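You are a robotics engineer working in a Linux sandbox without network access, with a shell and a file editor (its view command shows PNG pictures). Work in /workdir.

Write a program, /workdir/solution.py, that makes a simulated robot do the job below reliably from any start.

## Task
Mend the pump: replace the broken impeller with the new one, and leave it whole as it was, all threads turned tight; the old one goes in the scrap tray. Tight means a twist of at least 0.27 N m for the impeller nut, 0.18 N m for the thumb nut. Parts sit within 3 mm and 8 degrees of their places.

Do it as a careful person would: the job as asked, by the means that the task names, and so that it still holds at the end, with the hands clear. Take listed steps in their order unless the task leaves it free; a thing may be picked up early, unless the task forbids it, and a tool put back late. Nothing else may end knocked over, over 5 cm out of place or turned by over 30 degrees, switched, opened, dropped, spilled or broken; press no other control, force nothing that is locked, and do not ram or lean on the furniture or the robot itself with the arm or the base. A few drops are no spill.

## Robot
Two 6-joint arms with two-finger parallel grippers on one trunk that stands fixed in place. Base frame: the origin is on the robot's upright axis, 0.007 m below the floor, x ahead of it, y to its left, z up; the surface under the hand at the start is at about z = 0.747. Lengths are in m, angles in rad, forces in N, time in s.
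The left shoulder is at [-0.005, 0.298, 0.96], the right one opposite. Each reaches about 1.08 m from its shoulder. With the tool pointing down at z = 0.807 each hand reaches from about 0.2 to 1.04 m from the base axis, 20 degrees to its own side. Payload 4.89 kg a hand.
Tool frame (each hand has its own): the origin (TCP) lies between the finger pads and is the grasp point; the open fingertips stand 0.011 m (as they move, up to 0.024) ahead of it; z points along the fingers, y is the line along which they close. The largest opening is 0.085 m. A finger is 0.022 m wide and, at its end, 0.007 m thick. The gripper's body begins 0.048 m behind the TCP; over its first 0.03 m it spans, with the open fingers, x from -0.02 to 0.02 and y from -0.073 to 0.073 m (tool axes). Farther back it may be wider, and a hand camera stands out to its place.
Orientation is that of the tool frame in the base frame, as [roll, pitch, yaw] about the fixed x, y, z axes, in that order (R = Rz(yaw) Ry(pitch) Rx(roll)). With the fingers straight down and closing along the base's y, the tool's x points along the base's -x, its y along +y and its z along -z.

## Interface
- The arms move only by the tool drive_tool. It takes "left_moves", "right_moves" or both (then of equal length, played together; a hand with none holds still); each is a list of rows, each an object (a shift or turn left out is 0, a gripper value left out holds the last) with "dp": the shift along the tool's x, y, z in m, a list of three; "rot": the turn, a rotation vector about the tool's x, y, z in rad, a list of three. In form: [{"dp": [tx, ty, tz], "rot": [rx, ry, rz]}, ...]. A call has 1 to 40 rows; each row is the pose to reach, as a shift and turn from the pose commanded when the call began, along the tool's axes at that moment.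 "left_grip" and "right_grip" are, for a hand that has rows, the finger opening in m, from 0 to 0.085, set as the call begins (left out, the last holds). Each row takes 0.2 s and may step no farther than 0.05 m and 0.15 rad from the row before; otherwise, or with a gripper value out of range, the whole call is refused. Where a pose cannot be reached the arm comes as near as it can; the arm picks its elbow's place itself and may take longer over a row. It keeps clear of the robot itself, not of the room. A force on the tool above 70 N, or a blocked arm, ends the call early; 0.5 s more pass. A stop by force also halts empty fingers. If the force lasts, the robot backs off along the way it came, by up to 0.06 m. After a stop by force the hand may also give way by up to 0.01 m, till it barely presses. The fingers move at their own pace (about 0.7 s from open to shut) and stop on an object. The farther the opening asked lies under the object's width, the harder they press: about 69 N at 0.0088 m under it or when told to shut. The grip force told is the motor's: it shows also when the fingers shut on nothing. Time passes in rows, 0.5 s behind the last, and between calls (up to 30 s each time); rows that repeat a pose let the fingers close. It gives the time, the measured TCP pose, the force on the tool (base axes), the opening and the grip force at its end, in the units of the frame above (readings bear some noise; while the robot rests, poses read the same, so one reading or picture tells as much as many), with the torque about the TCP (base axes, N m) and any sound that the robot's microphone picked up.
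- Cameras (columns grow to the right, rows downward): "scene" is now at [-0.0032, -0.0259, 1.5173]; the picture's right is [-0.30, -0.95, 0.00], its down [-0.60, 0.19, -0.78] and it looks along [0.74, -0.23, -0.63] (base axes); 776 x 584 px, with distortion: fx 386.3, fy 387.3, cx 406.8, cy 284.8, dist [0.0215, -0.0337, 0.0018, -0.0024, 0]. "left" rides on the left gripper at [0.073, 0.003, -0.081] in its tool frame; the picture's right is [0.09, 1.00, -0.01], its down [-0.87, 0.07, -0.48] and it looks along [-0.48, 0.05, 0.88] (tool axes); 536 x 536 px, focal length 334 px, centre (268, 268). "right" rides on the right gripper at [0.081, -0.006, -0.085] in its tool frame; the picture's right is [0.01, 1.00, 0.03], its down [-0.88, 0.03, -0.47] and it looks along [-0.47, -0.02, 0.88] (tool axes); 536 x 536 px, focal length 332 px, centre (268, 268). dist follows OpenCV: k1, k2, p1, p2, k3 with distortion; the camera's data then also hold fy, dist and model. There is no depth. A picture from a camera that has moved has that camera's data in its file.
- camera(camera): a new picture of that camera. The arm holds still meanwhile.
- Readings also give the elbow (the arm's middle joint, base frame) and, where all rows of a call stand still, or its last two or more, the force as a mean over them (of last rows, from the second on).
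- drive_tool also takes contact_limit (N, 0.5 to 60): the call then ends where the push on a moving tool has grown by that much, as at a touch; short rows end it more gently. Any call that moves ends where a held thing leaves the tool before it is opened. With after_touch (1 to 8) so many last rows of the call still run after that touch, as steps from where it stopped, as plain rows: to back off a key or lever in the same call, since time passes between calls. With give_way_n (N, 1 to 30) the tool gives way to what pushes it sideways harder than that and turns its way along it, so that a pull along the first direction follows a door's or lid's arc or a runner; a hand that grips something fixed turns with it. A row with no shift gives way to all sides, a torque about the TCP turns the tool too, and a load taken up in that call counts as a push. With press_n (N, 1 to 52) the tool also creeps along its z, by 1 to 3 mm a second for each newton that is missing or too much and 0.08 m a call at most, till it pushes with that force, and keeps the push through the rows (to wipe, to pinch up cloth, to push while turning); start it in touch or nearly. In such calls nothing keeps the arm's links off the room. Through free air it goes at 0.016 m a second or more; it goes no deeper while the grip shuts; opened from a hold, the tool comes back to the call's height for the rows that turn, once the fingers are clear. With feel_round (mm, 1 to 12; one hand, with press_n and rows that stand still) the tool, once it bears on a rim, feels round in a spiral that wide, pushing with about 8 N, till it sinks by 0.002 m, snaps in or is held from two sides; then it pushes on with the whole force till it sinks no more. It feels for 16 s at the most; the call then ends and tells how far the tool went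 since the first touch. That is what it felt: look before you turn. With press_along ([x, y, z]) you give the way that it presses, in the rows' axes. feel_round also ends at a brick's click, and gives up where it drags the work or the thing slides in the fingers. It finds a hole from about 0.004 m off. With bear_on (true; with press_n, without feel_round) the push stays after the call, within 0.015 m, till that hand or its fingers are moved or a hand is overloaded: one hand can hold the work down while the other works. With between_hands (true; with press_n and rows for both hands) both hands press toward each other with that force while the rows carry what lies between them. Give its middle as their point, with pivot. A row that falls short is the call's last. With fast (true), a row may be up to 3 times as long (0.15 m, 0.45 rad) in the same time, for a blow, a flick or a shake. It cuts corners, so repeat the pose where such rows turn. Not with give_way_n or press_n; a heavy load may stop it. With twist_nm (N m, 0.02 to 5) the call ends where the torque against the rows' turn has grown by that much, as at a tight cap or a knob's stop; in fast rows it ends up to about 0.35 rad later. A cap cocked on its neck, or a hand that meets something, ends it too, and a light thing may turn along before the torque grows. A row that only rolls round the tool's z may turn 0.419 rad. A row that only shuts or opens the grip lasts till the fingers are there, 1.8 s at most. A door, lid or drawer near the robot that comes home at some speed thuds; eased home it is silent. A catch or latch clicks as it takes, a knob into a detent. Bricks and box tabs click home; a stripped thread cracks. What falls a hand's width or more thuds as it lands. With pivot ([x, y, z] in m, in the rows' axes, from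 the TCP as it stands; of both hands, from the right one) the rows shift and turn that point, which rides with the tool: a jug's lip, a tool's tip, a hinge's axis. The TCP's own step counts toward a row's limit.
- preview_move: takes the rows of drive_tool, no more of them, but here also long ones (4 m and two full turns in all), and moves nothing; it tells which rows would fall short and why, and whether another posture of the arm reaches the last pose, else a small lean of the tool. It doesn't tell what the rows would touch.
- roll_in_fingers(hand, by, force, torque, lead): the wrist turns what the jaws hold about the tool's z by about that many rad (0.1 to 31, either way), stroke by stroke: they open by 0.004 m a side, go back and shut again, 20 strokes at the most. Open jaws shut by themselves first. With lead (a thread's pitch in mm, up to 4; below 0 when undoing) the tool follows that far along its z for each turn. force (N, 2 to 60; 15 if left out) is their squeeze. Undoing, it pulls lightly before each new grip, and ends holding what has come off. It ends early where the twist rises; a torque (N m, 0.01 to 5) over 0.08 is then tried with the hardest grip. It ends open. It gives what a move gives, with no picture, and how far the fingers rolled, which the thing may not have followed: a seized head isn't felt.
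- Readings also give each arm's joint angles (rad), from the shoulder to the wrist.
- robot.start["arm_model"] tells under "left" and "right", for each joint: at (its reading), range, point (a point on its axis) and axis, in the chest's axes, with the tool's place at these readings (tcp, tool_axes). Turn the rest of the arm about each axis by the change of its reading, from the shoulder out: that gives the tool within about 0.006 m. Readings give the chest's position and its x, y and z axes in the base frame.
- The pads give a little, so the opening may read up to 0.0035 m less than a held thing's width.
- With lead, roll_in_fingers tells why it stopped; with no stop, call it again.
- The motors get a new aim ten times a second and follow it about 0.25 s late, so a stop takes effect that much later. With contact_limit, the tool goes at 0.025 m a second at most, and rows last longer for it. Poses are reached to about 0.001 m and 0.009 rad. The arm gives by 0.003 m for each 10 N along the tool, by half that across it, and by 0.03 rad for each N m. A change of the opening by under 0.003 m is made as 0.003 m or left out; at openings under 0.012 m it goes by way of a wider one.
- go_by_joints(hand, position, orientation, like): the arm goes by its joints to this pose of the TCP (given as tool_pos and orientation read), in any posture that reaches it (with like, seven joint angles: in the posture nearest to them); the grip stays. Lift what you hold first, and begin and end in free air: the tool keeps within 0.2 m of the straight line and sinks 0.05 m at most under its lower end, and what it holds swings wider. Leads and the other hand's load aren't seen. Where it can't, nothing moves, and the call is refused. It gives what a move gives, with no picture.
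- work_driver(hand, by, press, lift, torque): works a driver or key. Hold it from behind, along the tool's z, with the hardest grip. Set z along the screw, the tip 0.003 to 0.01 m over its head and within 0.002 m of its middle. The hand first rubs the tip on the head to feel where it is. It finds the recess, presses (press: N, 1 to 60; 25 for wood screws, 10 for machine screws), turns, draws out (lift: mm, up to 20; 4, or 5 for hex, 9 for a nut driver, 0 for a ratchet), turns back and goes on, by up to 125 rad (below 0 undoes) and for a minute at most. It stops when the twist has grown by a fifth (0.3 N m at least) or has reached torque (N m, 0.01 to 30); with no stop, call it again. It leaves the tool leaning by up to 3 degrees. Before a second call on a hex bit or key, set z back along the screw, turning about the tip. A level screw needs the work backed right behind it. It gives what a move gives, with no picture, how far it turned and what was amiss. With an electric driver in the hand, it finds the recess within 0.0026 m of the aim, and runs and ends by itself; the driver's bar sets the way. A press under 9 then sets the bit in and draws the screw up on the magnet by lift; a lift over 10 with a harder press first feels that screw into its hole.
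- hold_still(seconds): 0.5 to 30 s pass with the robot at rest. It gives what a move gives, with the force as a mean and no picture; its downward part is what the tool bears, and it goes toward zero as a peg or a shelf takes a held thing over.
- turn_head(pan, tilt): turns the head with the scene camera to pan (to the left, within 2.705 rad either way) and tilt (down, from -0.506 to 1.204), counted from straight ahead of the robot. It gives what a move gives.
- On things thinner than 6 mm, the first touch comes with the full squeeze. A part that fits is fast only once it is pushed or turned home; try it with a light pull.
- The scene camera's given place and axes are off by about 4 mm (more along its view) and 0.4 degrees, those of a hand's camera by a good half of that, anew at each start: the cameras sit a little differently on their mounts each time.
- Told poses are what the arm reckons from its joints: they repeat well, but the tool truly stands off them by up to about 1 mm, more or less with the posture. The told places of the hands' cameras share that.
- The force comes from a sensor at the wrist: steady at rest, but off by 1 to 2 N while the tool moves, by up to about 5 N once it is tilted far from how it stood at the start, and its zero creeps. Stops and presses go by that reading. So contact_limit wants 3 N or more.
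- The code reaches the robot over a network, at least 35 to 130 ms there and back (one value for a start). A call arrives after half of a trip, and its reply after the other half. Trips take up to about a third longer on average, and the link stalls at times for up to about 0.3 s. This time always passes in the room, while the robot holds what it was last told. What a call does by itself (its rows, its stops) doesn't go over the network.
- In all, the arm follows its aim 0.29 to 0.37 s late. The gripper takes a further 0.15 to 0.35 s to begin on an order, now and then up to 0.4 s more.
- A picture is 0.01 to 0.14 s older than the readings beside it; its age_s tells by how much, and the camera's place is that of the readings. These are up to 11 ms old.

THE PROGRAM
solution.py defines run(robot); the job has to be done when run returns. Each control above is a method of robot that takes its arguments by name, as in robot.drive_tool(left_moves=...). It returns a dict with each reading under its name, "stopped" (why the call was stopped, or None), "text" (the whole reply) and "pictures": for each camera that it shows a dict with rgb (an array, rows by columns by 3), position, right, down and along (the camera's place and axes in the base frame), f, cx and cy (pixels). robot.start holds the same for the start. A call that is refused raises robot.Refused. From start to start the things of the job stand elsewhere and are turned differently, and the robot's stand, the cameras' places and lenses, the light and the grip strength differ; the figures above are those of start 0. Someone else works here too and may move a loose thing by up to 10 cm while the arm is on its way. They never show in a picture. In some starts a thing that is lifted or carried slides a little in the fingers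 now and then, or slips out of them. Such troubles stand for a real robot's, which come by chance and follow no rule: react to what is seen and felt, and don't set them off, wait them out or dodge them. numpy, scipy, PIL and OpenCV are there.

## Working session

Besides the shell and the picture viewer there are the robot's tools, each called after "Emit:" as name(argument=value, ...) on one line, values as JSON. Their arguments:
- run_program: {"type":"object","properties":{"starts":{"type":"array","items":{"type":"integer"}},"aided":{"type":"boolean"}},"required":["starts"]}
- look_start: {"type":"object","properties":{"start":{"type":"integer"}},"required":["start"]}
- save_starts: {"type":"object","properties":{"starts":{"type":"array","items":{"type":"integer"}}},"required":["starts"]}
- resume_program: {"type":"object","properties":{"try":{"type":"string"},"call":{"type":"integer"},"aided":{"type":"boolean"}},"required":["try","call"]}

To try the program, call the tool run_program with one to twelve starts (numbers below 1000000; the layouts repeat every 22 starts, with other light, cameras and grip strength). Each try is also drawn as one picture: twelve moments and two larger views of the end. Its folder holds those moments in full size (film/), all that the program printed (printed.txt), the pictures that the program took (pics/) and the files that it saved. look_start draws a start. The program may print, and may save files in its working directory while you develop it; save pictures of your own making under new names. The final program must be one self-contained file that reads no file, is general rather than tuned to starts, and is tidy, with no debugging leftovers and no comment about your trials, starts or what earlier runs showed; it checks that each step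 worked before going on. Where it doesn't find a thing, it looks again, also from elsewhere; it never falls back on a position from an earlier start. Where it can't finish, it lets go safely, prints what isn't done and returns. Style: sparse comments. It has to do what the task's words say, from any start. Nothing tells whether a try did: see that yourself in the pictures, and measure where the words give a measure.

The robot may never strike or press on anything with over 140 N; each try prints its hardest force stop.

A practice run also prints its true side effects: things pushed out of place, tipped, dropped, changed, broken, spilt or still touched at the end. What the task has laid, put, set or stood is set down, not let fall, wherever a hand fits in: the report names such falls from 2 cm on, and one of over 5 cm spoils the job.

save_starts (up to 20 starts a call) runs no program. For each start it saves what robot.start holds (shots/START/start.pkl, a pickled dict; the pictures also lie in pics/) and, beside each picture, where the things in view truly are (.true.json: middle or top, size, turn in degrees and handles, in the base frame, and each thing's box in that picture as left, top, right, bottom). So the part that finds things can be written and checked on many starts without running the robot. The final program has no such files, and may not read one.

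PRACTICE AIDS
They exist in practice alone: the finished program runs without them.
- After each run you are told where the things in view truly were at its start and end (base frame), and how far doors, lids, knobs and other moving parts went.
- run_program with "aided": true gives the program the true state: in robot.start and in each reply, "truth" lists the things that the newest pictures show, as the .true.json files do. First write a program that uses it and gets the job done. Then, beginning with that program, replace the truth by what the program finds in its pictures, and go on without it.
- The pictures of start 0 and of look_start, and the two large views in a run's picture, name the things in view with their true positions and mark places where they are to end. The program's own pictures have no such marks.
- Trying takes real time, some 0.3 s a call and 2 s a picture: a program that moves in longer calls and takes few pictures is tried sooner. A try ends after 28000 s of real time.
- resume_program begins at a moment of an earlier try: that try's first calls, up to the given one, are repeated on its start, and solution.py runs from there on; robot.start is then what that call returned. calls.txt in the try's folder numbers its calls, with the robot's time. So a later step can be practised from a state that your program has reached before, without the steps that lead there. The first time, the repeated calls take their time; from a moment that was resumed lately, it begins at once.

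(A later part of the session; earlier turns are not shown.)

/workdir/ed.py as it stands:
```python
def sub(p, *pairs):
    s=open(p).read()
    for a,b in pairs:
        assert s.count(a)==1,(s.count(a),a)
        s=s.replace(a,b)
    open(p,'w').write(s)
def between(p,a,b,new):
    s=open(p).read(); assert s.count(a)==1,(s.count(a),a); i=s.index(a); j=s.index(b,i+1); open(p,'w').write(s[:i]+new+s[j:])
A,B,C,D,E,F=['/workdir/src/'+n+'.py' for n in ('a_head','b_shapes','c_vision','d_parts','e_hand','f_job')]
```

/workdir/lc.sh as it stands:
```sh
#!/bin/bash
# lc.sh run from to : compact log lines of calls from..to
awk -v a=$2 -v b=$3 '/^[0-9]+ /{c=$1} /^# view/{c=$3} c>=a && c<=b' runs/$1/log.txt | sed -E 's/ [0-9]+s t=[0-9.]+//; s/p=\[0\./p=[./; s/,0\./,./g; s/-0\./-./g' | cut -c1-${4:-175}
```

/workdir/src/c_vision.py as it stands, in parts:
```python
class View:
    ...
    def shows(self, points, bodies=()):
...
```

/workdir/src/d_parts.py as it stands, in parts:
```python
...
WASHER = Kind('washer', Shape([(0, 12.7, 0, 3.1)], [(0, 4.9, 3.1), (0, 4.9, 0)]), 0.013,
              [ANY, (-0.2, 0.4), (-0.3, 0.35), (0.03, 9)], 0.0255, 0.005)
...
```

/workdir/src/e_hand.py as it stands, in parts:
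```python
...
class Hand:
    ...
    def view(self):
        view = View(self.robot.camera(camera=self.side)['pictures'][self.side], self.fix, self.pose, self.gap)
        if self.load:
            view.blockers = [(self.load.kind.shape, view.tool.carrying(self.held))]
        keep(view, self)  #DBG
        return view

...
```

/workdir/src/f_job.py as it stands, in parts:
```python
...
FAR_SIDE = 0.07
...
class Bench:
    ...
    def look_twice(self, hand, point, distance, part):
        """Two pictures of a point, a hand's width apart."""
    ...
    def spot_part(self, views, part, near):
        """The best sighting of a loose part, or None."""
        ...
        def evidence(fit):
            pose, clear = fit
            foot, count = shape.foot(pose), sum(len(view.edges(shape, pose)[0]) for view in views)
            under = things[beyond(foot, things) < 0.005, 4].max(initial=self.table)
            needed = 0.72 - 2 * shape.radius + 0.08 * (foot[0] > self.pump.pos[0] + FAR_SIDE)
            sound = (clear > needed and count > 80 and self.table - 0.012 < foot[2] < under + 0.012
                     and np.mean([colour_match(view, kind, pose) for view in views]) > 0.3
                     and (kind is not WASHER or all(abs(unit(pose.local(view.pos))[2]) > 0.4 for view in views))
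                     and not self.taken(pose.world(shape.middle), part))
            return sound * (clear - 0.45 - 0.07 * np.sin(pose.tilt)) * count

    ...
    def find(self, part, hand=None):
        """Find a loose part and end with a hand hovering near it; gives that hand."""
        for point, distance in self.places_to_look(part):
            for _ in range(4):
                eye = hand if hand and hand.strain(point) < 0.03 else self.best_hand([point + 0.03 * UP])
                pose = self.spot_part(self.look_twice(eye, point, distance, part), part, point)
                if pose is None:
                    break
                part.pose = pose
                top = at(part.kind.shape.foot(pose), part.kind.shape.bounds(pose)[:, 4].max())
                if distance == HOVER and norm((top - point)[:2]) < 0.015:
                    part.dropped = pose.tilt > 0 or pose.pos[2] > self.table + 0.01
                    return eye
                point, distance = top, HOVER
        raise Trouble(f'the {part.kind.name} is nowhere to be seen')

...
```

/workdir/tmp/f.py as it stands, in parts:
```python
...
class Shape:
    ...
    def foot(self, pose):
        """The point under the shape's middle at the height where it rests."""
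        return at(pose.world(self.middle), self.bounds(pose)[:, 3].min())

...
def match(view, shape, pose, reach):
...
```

Emit:
run_program(starts=[71,72,77,84,85,89], aided=true)

```text
start 71: the program ran to its end; ended at 3385 s after 1418 calls; force stops 0; side effects: the hand isn't clear of sp body; sp washer was dropped, not set down; picture: runs/036_start71/film.png
truly, at the start (base frame, m): spare sump pump middle [0.779, -0.019, 0.817], turned -88.0 degrees; new impeller middle [0.787, -0.249, 0.753], turned 6.0 degrees; intake cover middle [0.769, -0.019, 0.874], turned -88.0 degrees; thumb nut middle [0.767, 0.04, 0.882], turned 151.0 degrees; thumb nut middle [0.771, -0.078, 0.882], turned -88.0 degrees; scrap top [0.813, 0.284, 0.746], turned -106.0 degrees; scrap tray middle [0.813, 0.284, 0.755], turned -106.0 degrees
truly, at the end (base frame, m): spare sump pump middle [0.778, -0.02, 0.817], turned -89.0 degrees; shaft seal middle [0.768, -0.02, 0.855], turned -89.0 degrees; new impeller middle [0.787, -0.249, 0.753], turned 6.0 degrees; intake cover middle [0.603, -0.171, 0.767], turned -93.0 degrees; impeller nut middle [0.495, 0.294, 0.748], turned 35.0 degrees; thumb nut middle [0.56, -0.021, 0.751], turned 155.0 degrees; thumb nut middle [0.507, -0.072, 0.751], turned -71.0 degrees; broken impeller middle [0.52, 0.031, 0.753], turned -49.0 degrees; scrap top [0.813, 0.284, 0.746], turned -106.0 degrees; scrap tray middle [0.813, 0.284, 0.755], turned -106.0 degrees; sump pump leaflet middle [1.037, -0.304, 0.866], turned -84.0 degrees
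Hitch: the right arm fell short.
While letting go: the right arm fell short.
Hitch: the washer is nowhere to be seen.
Hitch: the washer is nowhere to be seen.
Hitch: the washer is nowhere to be seen.
Hitch: the washer is nowhere to be seen.
Hitch: the washer is nowhere to be seen.
Hitch: the way to the washer is blocked.

start 72: the program ran to its end; ended at 949 s after 506 calls; force stops 0; side effects: none; picture: runs/036_start72/film.png
truly, at the start (base frame, m): spare sump pump middle [0.759, -0.121, 0.819], turned -100.0 degrees; new impeller middle [0.719, -0.348, 0.756], turned -6.0 degrees; intake cover middle [0.75, -0.12, 0.875], turned -100.0 degrees; impeller nut middle [0.75, -0.12, 0.888], turned -100.0 degrees; thumb nut middle [0.761, -0.063, 0.884], turned 95.0 degrees; thumb nut middle [0.74, -0.176, 0.884], turned 120.0 degrees; scrap top [0.844, 0.173, 0.75], turned -93.0 degrees; sump pump leaflet middle [0.911, -0.403, 0.877], turned -102.0 degrees
truly, at the end (base frame, m): spare sump pump middle [0.759, -0.12, 0.819], turned -100.0 degrees; impeller washer middle [0.727, 0.034, 0.747], turned -39.0 degrees; intake cover middle [0.501, -0.266, 0.771], turned -103.0 degrees; impeller nut middle [0.47, -0.114, 0.751], turned 111.0 degrees; thumb nut middle [0.539, -0.119, 0.754], turned 78.0 degrees; broken impeller middle [0.75, -0.119, 0.87], turned -100.0 degrees; scrap top [0.844, 0.173, 0.75], turned -93.0 degrees; scrap tray middle [0.844, 0.173, 0.759], turned -93.0 degrees

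start 77: the program ran to its end; ended at 783 s after 460 calls; force stops 0; side effects: none; picture: runs/036_start77/film.png
truly, at the start (base frame, m): spare sump pump middle [0.658, -0.206, 0.818], turned -102.0 degrees; new impeller middle [0.615, -0.441, 0.75], turned -18.0 degrees; intake cover middle [0.649, -0.204, 0.877], turned -102.0 degrees; impeller nut middle [0.649, -0.204, 0.893], turned 135.0 degrees; thumb nut middle [0.661, -0.143, 0.885], turned -102.0 degrees; thumb nut middle [0.636, -0.264, 0.886], turned 8.0 degrees; scrap top [0.765, 0.02, 0.742], turned -72.0 degrees; sump pump leaflet middle [0.842, -0.519, 0.87], turned -111.0 degrees
truly, at the end (base frame, m):

start 84: the program ran to its end; ended at 1004 s after 550 calls; force stops 0; side effects: none; picture: runs/036_start84/film.png
truly, at the start (base frame, m): spare sump pump middle [0.715, -0.058, 0.814], turned -85.0 degrees; new impeller middle [0.753, -0.286, 0.749], turned 4.0 degrees; intake cover middle [0.706, -0.059, 0.871], turned -85.0 degrees; impeller nut middle [0.706, -0.059, 0.885], turned 44.0 degrees; thumb nut middle [0.701, 0.0, 0.88], turned -133.0 degrees; thumb nut middle [0.711, -0.118, 0.88], turned 180.0 degrees; scrap top [0.735, 0.186, 0.743], turned -69.0 degrees; scrap tray middle [0.735, 0.186, 0.752], turned -69.0 degrees; sump pump leaflet middle [0.98, -0.286, 0.869], turned -75.0 degrees
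truly, at the end (base frame, m): spare sump pump middle [0.716, -0.058, 0.814], turned -85.0 degrees; new impeller middle [0.753, -0.286, 0.749], turned 4.0 degrees; impeller washer middle [0.551, -0.009, 0.74], turned -101.0 degrees; intake cover middle [0.541, -0.211, 0.764], turned -91.0 degrees; impeller nut middle [0.591, 0.132, 0.745], turned -130.0 degrees; thumb nut middle [0.496, -0.06, 0.747], turned -129.0 degrees; thumb nut middle [0.442, -0.112, 0.747], turned -137.0 degrees; scrap top [0.747, 0.194, 0.743], turned -64.0 degrees; scrap tray middle [0.747, 0.194, 0.752], turned -64.0 degrees

start 85: the program ran to its end; ended at 945 s after 518 calls; force stops 0; side effects: none; picture: runs/036_start85/film.png
truly, at the start (base frame, m): spare sump pump middle [0.788, 0.046, 0.825], turned -76.0 degrees; new impeller middle [0.849, -0.192, 0.76], turned 24.0 degrees; intake cover middle [0.779, 0.043, 0.883], turned -76.0 degrees; thumb nut middle [0.765, 0.101, 0.891], turned -76.0 degrees; thumb nut middle [0.793, -0.015, 0.892], turned 91.0 degrees; scrap top [0.771, 0.337, 0.754], turned -100.0 degrees; scrap tray middle [0.771, 0.337, 0.763], turned -100.0 degrees
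truly, at the end (base frame, m): spare sump pump middle [0.789, 0.046, 0.825], turned -76.0 degrees; new impeller middle [0.851, -0.192, 0.76], turned 26.0 degrees; impeller washer middle [0.502, 0.078, 0.751], turned -2.0 degrees; intake cover middle [0.527, 0.211, 0.775], turned -72.0 degrees; impeller nut middle [0.638, -0.023, 0.755], turned -29.0 degrees; thumb nut middle [0.569, 0.046, 0.758], turned -90.0 degrees; scrap tray middle [0.771, 0.337, 0.763], turned -100.0 degrees

start 89: the program ran to its end; ended at 1057 s after 507 calls; force stops 0; side effects: none; picture: runs/036_start89/film.png
truly, at the start (base frame, m): spare sump pump middle [0.83, -0.08, 0.813], turned -105.0 degrees; new impeller middle [0.751, -0.353, 0.745], turned 6.0 degrees; intake cover middle [0.82, -0.077, 0.873], turned -105.0 degrees; thumb nut middle [0.837, -0.017, 0.882], turned 135.0 degrees; thumb nut middle [0.804, -0.137, 0.882], turned -105.0 degrees; scrap top [0.795, 0.139, 0.738], turned -68.0 degrees
truly, at the end (base frame, m): spare sump pump middle [0.799, -0.077, 0.813], turned -105.0 degrees; impeller washer middle [0.655, -0.065, 0.736], turned 40.0 degrees; intake cover middle [0.607, -0.209, 0.761], turned -109.0 degrees; thumb nut middle [0.579, -0.076, 0.743], turned 166.0 degrees; thumb nut middle [0.505, -0.077, 0.743], turned -94.0 degrees; broken impeller middle [0.79, -0.074, 0.868], turned -105.0 degrees; scrap top [0.795, 0.139, 0.738], turned -68.0 degrees; scrap tray middle [0.795, 0.139, 0.748], turned -68.0 degrees
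```

```bash
cd /workdir; python3 dr.py '036_*' | cut -c1-420; grep -n "HITCH\|@@\|DONE" runs/036_start71/log.txt | head -30
```

```text
== 036_start71

washer 241: 245[0,98,102|0,1,-0] thud253 263[0,98,103|0,0,-2] 268[179,95,97|0,0,-1] way(9.8,0.0,0.00,0.00) 284[15,14,0|0,1,-2] 289[0,96,99|0,5,8] 294[0,96,98|0,2,0] way(9.8,0.0,0.00,0.00) 314[0,95,97|0,1,0] READY
washer 314: 320[0,97,100|0,1,0] thud331 341[0,99,104|180,0,-3] 346[179,97,101|180,0,-2] way(8.8,0.0,0.00,0.00) 362[1,81,41|180,1,-2] 368[0,99,104|180,0,-1] way(7.7,0.0,0.00,0.00) 388[0,93,93|180,1,1] READY
impeller nut 388: 394[0,99,109|0,1,1] thud405 415[170,91,128|180,1,-4] 420[179,89,133|180,0,-1] way(2.0,0.2,0.50,-1.00) 441[90,94,109|90,1,2] 446[90,96,114|90,2,4] way(0.7,-1.2,0.38,-1.00) 468[2,98,107|0,1,1] 473[0,99,108|0,1,-0] READY
washer 473: 479[0,94,94|180,0,-0] thud487 <488 the right arm fell short> 494[164,2,0|0,215,-4] 499[161,71,29|0,113,96] 504[45,42,0|0,134,8] 512[45,0,0] 516[77,70,35] 523[89,51,0] 531[45,0,0] 537[45,0,0] 544[109,71,0|0,120,-38] 549[29,73,43|0,212,-3] 554[88,53,0|0,171,3] 562[0,98,103|0,1,-5] 567[73,46,0|0,3,6] 573[69,58,0|0,111,-1] 578[167,77,42] 583[4,70,40] 589[62,51,0] 594[149,80,62] 599[92,55,0] 604[0,94,87|0,3,2]
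== 036_start72

washer 259: 263[0,94,94|0,1,-1] thud272 282[0,99,105|0,0,-0] 287[180,97,100|0,2,-3] way(10.6,0.0,0.00,0.00) 304[0,92,90|0,1,0] READY
washer 304: 310[0,92,91|0,1,-1] thud320 330[0,100,106|0,0,-2] 335[1,99,104|0,1,-1] way(8.8,0.0,0.00,0.00) 353[0,93,92|0,1,-1] READY
impeller nut 353: 359[0,99,109|0,1,-1] thud370 380[46,50,0|90,26,-23] 384[11,18,0|90,44,7] 392[45,0,0|90,522,5] 398[45,0,0|90,126,4] 403[91,87,86|90,3,-3] 408[90,95,102|90,1,1] way(3.2,0.2,0.00,0.00) 430[88,91,87|90,1,-3] 435[90,88,101|90,0,2] way(0.7,-1.6,0.38,-1.00) 456[15,100,102|0,1,-3] 461[0,98,107|0,1,-0] READY
washer 461: 467[0,95,97|0,0,-2] thud474 484[0,96,99|0,1,-3] 489[2,95,96|0,0,-1] way(4.0,-1.3,0.00,0.00) 506[0,92,90|0,1,-1] READY
== 036_start77

washer 233: 237[0,96,98|0,1,-2] thud248 258[0,98,102|0,1,-1] 263[0,96,99|0,1,-0] way(9.4,0.0,0.00,0.00) 280[0,95,97|0,0,-2] way(0.0,0.0,0.00,0.00) 299[0,95,96|0,0,-0] READY
washer 299: 305[0,93,92|0,0,0] thud313 323[0,96,98|0,1,1] 328[0,92,91|0,0,-0] way(9.8,0.3,0.00,0.00) 345[0,94,94|0,0,-0] way(0.0,0.5,0.00,0.00) 364[0,98,101|0,0,-1] READY
impeller nut 364: 370[0,97,105|0,0,0] 389[0,100,105|0,1,-2] 394[1,98,106|0,1,-0] READY
washer 394: 400[0,97,100|0,0,-0] thud411 421[0,100,105|180,1,-2] 426[0,89,85|180,1,-0] way(0.1,-1.6,0.00,0.00) <431 the fingers did not get down to the washer> 443[0,90,86|180,1,-0] way(1.1,-1.6,0.00,0.00) 460[0,97,101] READY
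== 036_start84

washer 243: 247[0,91,90|0,1,-2] thud258 268[0,100,106|0,1,-1] 273[0,96,98|0,2,-2] way(9.2,0.3,0.00,0.00) 290[0,90,88|0,0,0] way(0.0,0.0,0.00,0.00) 312[0,95,96|0,1,-1] READY
washer 312: 318[0,91,89|0,1,-1] thud329 339[0,100,106|180,2,-7] 344[0,95,97|180,1,-2] way(7.9,0.0,0.00,0.00) 362[0,90,86] way(0.0,0.3,0.00,0.00) 381[0,93,93|180,1,-2] READY
impeller nut 381: 387[0,97,104|0,0,-0] thud398 407[1,98,106|0,2,-4] 412[0,96,103|0,0,-0] READY
washer 412: 418[0,95,97|180,1,-1] thud429 439[14,91,72] 444[79,9,0] 449[6,46,0] 457[45,0,0] 463[64,66,0] 467[45,0,0] 476[45,0,0] 482[62,62,0] 486[45,0,0] 495[45,0,0] 501[45,0,0] 506[173,100,94] 511[0,97,101] way(11.0,-0.5,0.00,0.00) 528[0,93,93] way(0.1,1.8,0.00,0.00) 550[0,94,93|180,1,-0] READY
== 036_start85

washer 261: 265[0,94,95|0,1,-1] thud273 283[0,98,102|0,1,-0] 288[3,89,84|0,0,-1] way(9.3,0.0,0.00,0.00) 305[0,91,88|0,1,-0] READY
washer 305: 311[0,89,85|0,0,-0] thud319 329[0,100,106|0,1,-3] 334[0,96,99|0,0,-1] way(8.6,0.0,0.00,0.00) <341 the fingers did not get down to the washer> 354[0,95,97|0,0,-0] way(8.3,0.0,0.00,0.00) 371[0,85,77|0,1,-2] way(0.0,0.0,0.00,0.00) 390[0,94,94|0,0,0] READY
impeller nut 390: 396[0,99,109|0,1,-1] thud407 417[179,89,134] 423[178,86,122] way(2.0,0.1,0.50,-1.00) 444[1,97,104|0,1,-3] 449[1,100,110|0,0,-2] READY
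washer 449: 455[0,96,97|0,1,-2] thud464 474[0,100,106|0,1,-2] 479[1,97,102|0,0,-0] way(5.0,-1.8,0.00,0.00) 496[0,97,99|0,1,-2] way(0.0,0.0,0.00,0.00) 518[0,95,96|0,1,0] READY
== 036_start89

washer 260: 264[0,95,96|0,1,1] thud272 282[0,98,101] 287[0,92,91] way(7.0,0.0,0.00,0.00) 303[0,81,65|180,1,-0] 309[0,94,95|180,1,0] way(6.9,0.0,0.00,0.00) 327[0,94,94|180,1,1] READY
washer 327: 333[0,91,88|180,1,0] thud341 351[0,94,94|0,0,-2] 356[2,94,94|0,2,0] way(9.0,0.0,0.00,0.00) 373[0,91,89|0,0,0] READY
impeller nut 373: 379[0,96,103|0,1,1] thud387 thud388 396[105,46,0|0,642,672] 400[66,71,52|0,644,680] 405[88,53,0|0,715,700] 413[78,76,63] 419[77,45,0] 427[81,86,96] 432[133,38,0] 440[102,92,105] 445[113,33,0] 451[115,85,81] 457[92,32,0] 462[65,77,63] 467[150,31,0] 473[73,81,78] 479[145,28,0] 485[119,79,68] 491[128,37,0] 497[45,0,0] 501[126,71,42] 506[45,47,0] <506 the impeller nut is nowhere to be seen>
34:# === DONE 1 find the pump call 27 53s
92:# === DONE 2 take off the thumb nut call 81 258s
153:# === DONE 3 take off the thumb nut call 138 466s
176:# === DONE 4 take off the cover call 157 503s
245:# === DONE 5 take off the impeller nut call 222 703s
268:# === DONE 6 take off the washer call 241 739s
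269:# @@ DROP washer 241
286:# @@ let go 254 [-75.0,-22.1,219.8]
359:# @@ READY 314 [[[0.636,-0.054,0.744],0]]
360:# @@ DROP washer 314
382:# @@ let go 332 [-74.6,-13.6,220.1]
450:# @@ READY 388 [[[0.631,0.011,0.744],180]]
451:# @@ DROP impeller nut 388
472:# @@ let go 406 [-66.2,-28.4,220.0]
552:# @@ READY 473 [[[0.495,0.294,0.748],0]]
553:# @@ DROP washer 473
573:# HITCH the right arm fell short
733:# HITCH the washer is nowhere to be seen
887:# HITCH the washer is nowhere to be seen
1042:# HITCH the washer is nowhere to be seen
1201:# HITCH the washer is nowhere to be seen
1364:# HITCH the washer is nowhere to be seen
1654:# HITCH the way to the washer is blocked
```

```bash
cd /workdir && ./lc.sh 036_start71 480 495 200; sed -n '1364,1660p' runs/036_start71/log.txt | grep -E "cand|way|HITCH|clasp.grip|>" | sed -E 's/ [0-9]+s t=[0-9.]+//' | cut -c1-170 | tail -32
```

```text
480 pick.clasp.go r p=[.6306,.0108,.7746] e=[-2,-1,0] z=[0,-4] roll=0.46 F=[-.3,.3,1.4] Tz=0.02 g=0.0333 gf=0.1
481 pick.clasp.go r p=[.6305,.0104,.7651] e=[-2,-4,0] z=[0,-2] roll=0.45 F=[-1.0,.3,2.0] Tz=0.02 g=0.0333 gf=0.1
      > stopped in row 11 (right hand): the force on the tool changed by as much as was asked; the commanded pose now lies on the row's line, as far along as the tool got
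482 clasp.grip.work r p=[.6308,.0108,.7659] e=[1,0,8] z=[0,-2] roll=0.45 F=[-.8,.5,3.7] Tz=0.0 g=0.0229 gf=42.4
483 _drop.pick.go r p=[.6304,.0105,.7848] e=[-3,-3,-3] z=[0,-2] roll=0.45 F=[-.4,.0,1.0] Tz=-.01 g=0.0229 gf=41.4
484 _drop.travel.go r p=[.6307,.0107,.9367] e=[1,0,4] z=[-2,-2] roll=0.45 F=[-.7,.4,.7] Tz=0.01 g=0.0229 gf=42.8
485 _drop.travel.go r p=[.8409,-.0296,.9362] e=[-1,3,-1] z=[-2,-2] roll=0.30 F=[-.1,.3,1.0] Tz=0.0 g=0.0229 gf=42.1
486 _drop.travel.go r p=[.8633,-.0188,.9314] e=[-3,-2,-3] z=[0,-2] roll=0.32 F=[-.3,.3,1.3] Tz=0.0 g=0.0229 gf=42.1
487 release.grip.work r p=[.8633,-.0188,.9317] e=[-1,-1,2] z=[0,-2] roll=0.32 F=[-.6,.5,1.3] Tz=0.01 g=0.0429 gf=0.1
      > heard: thud
488 persist._drop.go r p=[.8628,-.0188,.9413] e=[-6,-1,-202] z=[5,2] roll=0.32 F=[-.5,.3,1.3] Tz=0.0 g=0.0429 gf=0.1
      > right hand out of reach, approached as far as the arm can: row 1 (row 1: joint 3 at its end (1 is at the shoulder); short by 0.02 m and 0.0 rad)
# HITCH the right arm fell short
489 let_go.withdraw.go r p=[.8617,-.0201,.9514] e=[-11,-13,-199] z=[11,4] roll=0.31 F=[-.5,.6,.9] Tz=-.01 g=0.0429 gf=0.0
      > right hand out of reach, approached as far as the arm can: row 2 (row 2: joint 3 at its end (1 is at the shoulder); short by 0.011 m and 0.0 rad)
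490 look_at.travel.go r p=[.8371,-.0322,.9611] e=[-2,1,-6] z=[9,4] roll=0.31 F=[-.6,.1,1.0] Tz=0.02 g=0.0429 gf=0.1
491 look_at.travel.go r p=[.841,-.0185,.9619] e=[-2,3,2] z=[99,1] roll=0.33 F=[-.4,-.1,1.0] Tz=0.03 g=0.0853 gf=0.1
# view 492 right
493 find.look_twice.go r p=[.8406,-.0689,.9817] e=[-5,-2,0] z=[99,3] roll=0.27 F=[-.2,.6,1.1] Tz=0.01 g=0.0853 gf=0.0
# view 494 right
#   cand washer [[164,2,0],[74,2,0],[117,4,0],[101,2,0],[135,2,0]] [791.3,-237.5,738.2] [0.000,.000,1.000]
495 look_at.travel.go r p=[.7679,-.0203,.9815] e=[-7,4,-2] z=[0,-4] roll=0.35 F=[-.3,.1,1.3] Tz=0.01 g=0.0853 gf=0.1
#   cand washer [[0,77,37],[42,63,0],[132,62,0],[167,57,0],[10,57,0]] [726.2,2.29,772.2] [0.000,0.000,1.000]
#   cand washer [[34,74,0],[125,81,0],[53,80,0],[91,62,0],[53,61,0]] [606.4,-117.6,738.3] [0.000,0.000,1.000]
#   cand washer [[165,80,47],[18,76,39],[120,81,38],[19,73,36],[20,68,0]] [770.8,40.4,835.4] [0.246,-0.058,-0.967]
#   cand washer [[22,35,0],[123,43,0],[170,29,0],[36,38,0],[18,50,0]] [725.9,-39.4,764.0] [0.000,0.000,1.000]
#   cand washer [[43,78,35],[59,73,33],[121,73,33],[147,78,33],[0,76,26]] [754.9,-14.8,853.8] [-0.632,-0.242,0.736]
#   cand washer [[48,72,28],[120,72,26],[91,63,0],[57,61,0],[42,67,0]] [755.0,-12.5,851.5] [-0.394,-0.630,0.669]
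# way 2.85 -0.558 0.125 0.125
      > stopped in row 20 (right hand): the force on the tool changed by as much as was asked; the commanded pose now lies on the row's line, as far along as the tool got
1293 clasp.grip.work r p=[0.7548,-0.0127,0.8847] e=[-9,-6,13] z=[104,-68] roll=0.96 F=[-3.4,-2.6,3.7] Tz=0.0 g=0.0195 gf=55.6
      > stopped in row 15 (right hand): the force on the tool changed by as much as was asked; the commanded pose now lies on the row's line, as far along as the tool got
#   cand washer [[45,71,42],[77,64,0],[124,69,0],[165,70,0],[3,68,0]] [503.2,28.1,737.1] [0.321,-0.636,0.702]
#   cand washer [[4,57,0],[73,63,0],[157,53,0],[119,57,0],[135,65,0]] [506.2,-72.3,740.9] [0.000,0.000,1.000]
#   cand washer [[45,0,0],[45,0,0],[45,0,0],[45,0,0],[45,0,0]] [958.2,-275.1,731.7] [0.000,0.000,1.000]
#   cand washer [[105,70,35],[45,0,0],[45,0,0],[45,0,0],[45,0,0]] [790.0,355.7,732.3] [-0.967,0.032,-0.252]
#   cand washer [[92,56,0],[90,42,0],[89,63,0],[89,59,0],[65,65,0]] [790.0,351.4,747.9] [0.000,0.000,1.000]
#   cand washer [[0,98,105],[1,98,103],[179,97,101],[77,53,0],[105,51,0]] [873.3,-38.0,746.3] [0.000,0.000,1.000]
#   cand washer [[170,61,0],[156,64,0],[178,63,0],[2,61,0],[173,61,0]] [875.6,-40.5,740.2] [0.000,0.000,1.000]
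#   cand washer [[98,49,0],[106,45,0],[105,46,0],[76,46,0],[176,50,0]] [776.9,36.9,725.4] [0.000,0.000,1.000]
#   cand washer [[173,98,101],[7,98,101],[173,98,101],[7,97,100],[174,97,100]] [874.1,-41.3,740.6] [0.077,0.094,-0.993]
#   cand washer [[149,42,0],[21,56,0],[178,55,0],[19,58,0],[1,54,0]] [870.3,-33.1,763.6] [0.000,0.000,1.000]
#   cand washer [[45,0,0],[45,0,0],[45,0,0],[45,0,0],[45,0,0]] [785.8,355.0,743.6] [0.000,0.000,1.000]
#   cand washer [[2,98,102],[1,98,102],[0,97,101],[179,97,101],[175,97,100]] [877.3,-39.6,735.8] [0.015,-0.024,1.000]
#   cand washer [[174,53,0],[2,56,0],[144,57,0],[35,58,0],[3,57,0]] [872.6,-36.0,753.1] [0.000,0.000,1.000]
#   cand washer [[0,76,34],[10,64,0],[138,67,0],[168,65,0],[25,67,0]] [722.0,-9.47,733.3] [0.000,0.000,1.000]
#   cand washer [[168,62,0],[20,55,0],[48,64,0],[137,57,0],[73,86,0]] [789.4,-233.5,743.3] [0.000,0.000,1.000]
#   cand washer [[62,79,33],[21,69,0],[87,67,0],[34,64,0],[140,57,0]] [731.7,-55.5,768.7] [-0.796,-0.391,0.462]
#   cand washer [[46,63,0],[120,58,0],[129,64,0],[59,74,0],[72,75,0]] [936.0,-138.7,749.9] [0.000,0.000,1.000]
#   cand washer [[138,88,55],[129,72,36],[94,72,0],[97,67,0],[68,93,0]] [731.2,-53.4,770.2] [-0.398,-0.539,-0.742]
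#   cand washer [[136,73,34],[149,57,0],[36,69,0],[47,87,0],[108,81,0]] [734.5,-58.1,776.7] [-0.637,-0.275,-0.721]
# way 9.58 0.669 0.250 0.250
      > stopped in row 17 (right hand): the force on the tool changed by as much as was asked; the commanded pose now lies on the row's line, as far along as the tool got
# HITCH the way to the washer is blocked
```

```bash
cd /workdir && cat dr.py; python3 dr.py '0[23]*' > tmp/all.txt 2>&1; python3 - <<'E'
import re,collections
T=collections.defaultdict(list);Fa=collections.defaultdict(list)
for l in open('/workdir/tmp/all.txt'):
    m=re.match(r'([a-z ]+) \d+:',l)
    if not m: continue
    for c in re.finditer(r'\d+\[(\d+),(\d+),(-?\d+)\|(\d+),(\d+),(-?\d+)\]',l):
        t,q,e,tt,d,dz=map(int,c.groups())
        if e>0: (T if d<8 and abs(dz)<14 else Fa)[m[1]].append((q,t,e))
for k in T:
    print(k,'true',len(T[k]),sorted(T[k])[:22]); print('   false',sorted(Fa[k])[::-1][:30])
E
```

```text
import sys,re,glob,pickle,numpy as np
for d in sorted(glob.glob('/workdir/runs/'+sys.argv[1])):
    print('==',d[14:]); on=len(sys.argv)>2; call=0; out=''
    for l in open(d+'/log.txt'):
        l=l.strip(); m=re.match(r'(\d+) \d+s',l) or re.match(r'# view (\d+)',l)
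        if m: call=int(m[1])
        if l.startswith('# @@ DROP'): on=True; print(out); out=l[10:]+':'
        if not on: continue
        if l.startswith('#   cand'):
            m=re.match(r'#   cand (.*?) (\[\[.*?\]\]) (\[.*?\])',l); f=eval(m[2])[0]; foot=np.array(eval(m[3]))
            T=[t for c in (call,call-2) for p in glob.glob(f'{d}/v{c:04d}.pkl') for t in pickle.load(open(p,'rb'))['truth'] or [] if m[1] in t['name']]
            t=min(T,key=lambda t:np.linalg.norm(np.array(t['centre'][:2])*1000-foot[:2])) if T else None
            out+=f" {call}[{f[0]},{f[1]},{f[2]}"+(f"|{t['tilt']},{np.linalg.norm(np.array(t['centre'][:2])*1000-foot[:2]):.0f},{foot[2]-1000*t['foot_top_z'][0]:.0f}]" if t else "]")
        elif l.startswith('# way'): out+=' way(%.1f,%.1f,%.2f,%.2f)'%tuple(map(float,l.split()[2:6]))
        elif l.startswith('# HITCH'): out+=f' <{call} {l[8:]}>'
        elif l.startswith('# @@ READY'): out+=f' READY'
        elif 'thud' in l: out+=f' thud{call}'
        elif 'leant' in l or 'hardest' in l:
            if l[2:] not in out: out+=f' ({call} {l[2:]})'
    print(out)
thumb nut true 103 [(57, 34, 13), (72, 91, 58), (74, 0, 60), (77, 0, 66), (77, 179, 102), (78, 130, 35), (79, 0, 72), (82, 9, 77), (82, 91, 91), (83, 90, 92), (84, 28, 81), (84, 48, 78), (84, 179, 120), (85, 2, 84), (85, 179, 124), (86, 0, 87), (87, 89, 104), (87, 90, 103), (88, 0, 90), (88, 0, 91), (88, 91, 99), (89, 0, 93)]
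   false [(74, 64, 58), (74, 55, 28), (71, 92, 53), (70, 135, 38), (70, 56, 45), (70, 16, 52), (69, 115, 37), (69, 109, 36), (68, 107, 41), (68, 57, 36), (67, 60, 42), (67, 57, 44), (67, 6, 53), (65, 149, 49), (64, 105, 28), (63, 102, 25), (63, 72, 26), (63, 60, 28), (62, 116, 23), (62, 90, 23), (62, 59, 28), (62, 55, 21), (61, 117, 22), (60, 12, 32), (59, 116, 17), (58, 94, 14), (55, 92, 6), (55, 47, 11)]
new impeller true 60 [(71, 148, 76), (72, 0, 67), (73, 0, 122), (80, 0, 162), (82, 0, 121), (82, 0, 171), (82, 0, 172), (82, 7, 157), (83, 0, 173), (83, 0, 174), (83, 0, 175), (83, 1, 175), (84, 0, 178), (84, 0, 180), (84, 0, 181), (84, 0, 182), (84, 4, 175), (85, 0, 178), (85, 0, 183), (85, 0, 185), (85, 0, 185), (85, 0, 185)]
   false [(85, 146, 125), (67, 40, 32), (65, 139, 54)]
impeller nut true 133 [(79, 89, 75), (80, 88, 73), (80, 90, 68), (80, 178, 100), (83, 90, 87), (83, 176, 114), (86, 178, 107), (87, 90, 83), (87, 91, 86), (87, 179, 127), (87, 179, 129), (88, 89, 100), (88, 90, 101), (88, 91, 83), (88, 179, 129), (89, 91, 88), (89, 178, 124), (89, 179, 131), (89, 179, 133), (90, 2, 91), (90, 92, 91), (90, 176, 131)]
   false [(82, 107, 60), (81, 57, 73), (80, 101, 72), (79, 101, 71), (78, 134, 57), (78, 126, 77), (76, 101, 63), (76, 88, 63), (75, 96, 66), (73, 106, 47), (71, 100, 50), (71, 66, 52)]
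washer true 342 [(78, 0, 63), (79, 0, 65), (80, 0, 63), (81, 0, 65), (81, 1, 41), (83, 0, 73), (83, 0, 73), (85, 0, 76), (85, 0, 76), (85, 0, 77), (86, 0, 79), (86, 0, 79), (86, 0, 80), (86, 0, 80), (86, 0, 80), (86, 4, 78), (86, 178, 78), (87, 0, 80), (87, 0, 81), (87, 2, 81), (87, 179, 81), (88, 0, 58)]
   false [(99, 146, 98), (99, 40, 96), (98, 26, 99), (97, 76, 88), (96, 96, 85), (95, 138, 89), (95, 119, 85), (95, 77, 84), (94, 88, 82), (93, 87, 80), (93, 40, 85), (92, 97, 79), (92, 75, 80), (92, 74, 80), (91, 105, 54), (91, 36, 82), (89, 44, 72), (88, 83, 70), (87, 73, 66), (86, 89, 66), (85, 44, 69), (84, 115, 64), (82, 86, 59), (82, 62, 60), (82, 62, 59), (81, 59, 35), (81, 49, 59), (80, 135, 58), (80, 133, 59), (80, 118, 57)]
broken impeller true 61 [(86, 0, 186), (88, 0, 198), (88, 0, 200), (88, 0, 200), (89, 0, 204), (90, 0, 206), (90, 0, 206), (90, 0, 207), (90, 0, 209), (90, 0, 210), (91, 0, 212), (91, 0, 214), (92, 0, 214), (92, 0, 215), (92, 0, 215), (92, 0, 217), (92, 0, 218), (92, 1, 220), (93, 0, 220), (93, 0, 221), (93, 0, 222), (93, 0, 223)]
   false []
cover true 39 [(60, 30, 134), (63, 29, 169), (64, 32, 166), (65, 31, 192), (71, 19, 266), (73, 0, 332), (74, 0, 330), (74, 0, 333), (74, 0, 339), (75, 1, 351), (76, 0, 356), (76, 0, 366), (77, 0, 362), (77, 0, 371), (77, 0, 371), (77, 0, 371), (78, 0, 380), (78, 0, 383), (78, 0, 385), (78, 0, 388), (78, 28, 336), (79, 0, 385)]
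   false [(63, 132, 86), (62, 147, 39), (60, 0, 70), (58, 155, 63), (58, 105, 19), (58, 0, 149)]
```

```bash
cd /workdir && python3 - <<'E'
from ed import *
sub(F,("""            needed = 0.72 - 2 * shape.radius + 0.08 * (foot[0] > self.pump.pos[0] + FAR_SIDE)
""","""            needed = 0.745 + 0.15 * np.sin(pose.tilt) if kind is WASHER else 0.72 - 2 * shape.radius
            needed += 0.08 * (foot[0] > self.pump.pos[0] + FAR_SIDE)
"""),
("""            for _ in range(4):
                eye = hand if""","""            for look in range(4):
                eye = hand if"""),
("""                if pose is None:
                    break
                part.pose = pose
""","""                if pose is None and look and part.pose.tilt == 0 and not all(view.shows(point) for view in views):
                    pose = part.pose
                if pose is None:
                    break
                part.pose = pose
"""),
("""                pose = self.spot_part(self.look_twice(eye, point, distance, part), part, point)
""","""                views = self.look_twice(eye, point, distance, part)
                pose = self.spot_part(views, part, point)
"""))
E
sed -n '/^class View/,/^def /p' src/c_vision.py
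```

```text
class View:
    """A picture with its camera; a hand's picture also knows where the fingers are."""

    def __init__(self, picture, fix=np.zeros(6), tool=None, gap=0.085):
        self.rgb = cv2.GaussianBlur(picture['rgb'].astype(np.float32), (0, 0), 0.7)
        self.told = camera_pose(picture)
        self.focal = np.array([picture['f'], picture.get('fy', picture['f'])])
        self.centre = np.array([picture['cx'], picture['cy']]) - 0.5
        self.dist = np.array(picture.get('dist', np.zeros(5)), float)
        self.tool, self.gap = tool, gap
        self.blockers = []
        self.correct(fix)
        light = cv2.GaussianBlur(self.rgb.mean(2), (0, 0), 2)[..., None] + 20
        self.slope = [cv2.Sobel(self.rgb, cv2.CV_32F, *d) / (8 * light) for d in ((1, 0), (0, 1))]
        r, g, b = np.moveaxis(np.log(self.rgb + 6), -1, 0)
        rough = cv2.GaussianBlur(np.hypot(norm(self.slope[0]), norm(self.slope[1])), (0, 0), 2.5 if tool else 1)
        self.tones = np.dstack([(r + g + b) / 3, r - g, g - b, rough])
        self.tones -= self.table_tone()

    def correct(self, fix):
        self.pos = self.told.pos + self.told.rot @ fix[:3]
        self.rot = self.told.rot @ turned(fix[3:])

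    def table_tone(self):
        h, w = self.rgb.shape[:2]
        part = np.s_[:int(0.6 * h)] if self.tool else np.s_[int(0.45 * h):int(0.65 * h), w // 3:2 * w // 3]
        tones = self.tones[part].reshape(-1, 4)
        tones = tones[tones[:, 3] <= np.median(tones[:, 3])]
        return np.median(tones[tones[:, 0] >= np.median(tones[:, 0])], axis=0)

    def project(self, points):
        q = (points - self.pos) @ self.rot
        xy = q[..., :2] / np.maximum(q[..., 2:], 1e-3)
        if self.dist.any():
            k1, k2, p1, p2, k3 = self.dist
            x, y = xy[..., 0], xy[..., 1]
            r2 = np.minimum(x * x + y * y, 2.0)
            k = 1 + r2 * (k1 + r2 * (k2 + r2 * k3))
            xy = np.stack([x * k + 2 * p1 * x * y + p2 * (r2 + 2 * x * x),
                           y * k + 2 * p2 * x * y + p1 * (r2 + 2 * y * y)], -1)
        return xy * self.focal + self.centre

    def on_plane(self, pixels, z):
        xy = (np.reshape(pixels, (-1, 1, 2)) - self.centre) / self.focal
        xy = cv2.undistortPoints(xy, np.eye(3), self.dist)[:, 0]
        rays = np.c_[xy, np.ones(len(xy))] @ self.rot.T
        return self.pos + rays * (z - self.pos[2]) / np.minimum(rays[:, 2:], -1e-3)

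    def sample(self, image, pixels):
        flat = pixels.reshape(-1, 2).astype(np.float32)
        rows = np.resize(flat, (len(flat) // 1024 + 1, 1024, 2))
        values = cv2.remap(image, rows, None, cv2.INTER_LINEAR, borderMode=cv2.BORDER_CONSTANT)
        return values.reshape(len(rows) * 1024, -1)[:len(flat)].reshape(pixels.shape[:-1] + image.shape[2:])

    def shows(self, points, bodies=()):
        pixels = self.project(points)
        seen = ((pixels > 4) & (pixels < np.array(self.rgb.shape[1::-1]) - 5)).all(-1)
        for shape, pose in list(bodies) + self.blockers:
            seen &= ~shape.hides(pose.local(points), pose.local(self.pos))
        if self.tool:
            eye, local = self.tool.local(self.pos), self.tool.local(points)
            for low, high in finger_boxes(self.gap):
                a, b = (low - local) / (eye - local + 1e-12), (high - local) / (eye - local + 1e-12)
                seen &= np.maximum(np.minimum(a, b).max(-1), 0) > np.minimum(np.maximum(a, b).min(-1), 1)
        return seen

    def edges(self, shape, pose):
        """The visible edge points of a shape, in its own frame, with their normals in the picture."""
        points, tangents = shape.outline(pose.local(self.pos))
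        seen = self.shows(pose.world(points), [(shape, pose)])
        points, tangents = points[seen], tangents[seen]
        along = self.project(pose.world(points + 1e-4 * tangents)) - self.project(pose.world(points))
        return points, unit(along[:, ::-1] * [1, -1])

    def edge_score(self, pixels, normals):
        gx, gy = (self.sample(g, pixels) for g in self.slope)
        across = norm(gx * normals[..., :1] + gy * normals[..., 1:])
        along = norm(gx * normals[..., 1:] - gy * normals[..., :1])
        return np.maximum(across - along, 0) / (across + 0.06)

    def nearest_edges(self, pixels, normals, reach):
        """How far along each normal the picture's edge lies, and how clear it is."""
        steps = np.arange(-reach - 1, reach + 1.01, 0.5)
        line = pixels[:, None] + steps[:, None] * normals[:, None]
        side = (normals[:, ::-1] * [1, -1])[:, None]
        colours = sum(self.sample(self.rgb, line + k * side) for k in (-1, 0, 1)) / 3
        slope = norm(colours[:, 2:] - colours[:, :-2]) / (colours.mean((1, 2))[:, None] + 20)
        before, mid, after = slope[:, :-2], slope[:, 1:-1], slope[:, 2:]
        steps = steps[2:-2]
        merit = ((mid >= before) & (mid > after)) * mid / (mid + 0.1)
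        best = np.arange(len(mid)), (merit * np.exp(-(steps / reach) ** 2)).argmax(1)
        offset = steps[best[1]] + 0.25 * ((after - before) / np.maximum(2 * mid - before - after, 1e-6))[best]
        return np.clip(offset, -reach, reach), np.clip((merit[best] - 0.17) / 0.25, 0, 1)

    def tint(self, points):
        """Brightness, redness, yellowness and roughness at these places, against the table's."""
        return self.sample(self.tones, self.project(points))


def camera_pose(picture):
```

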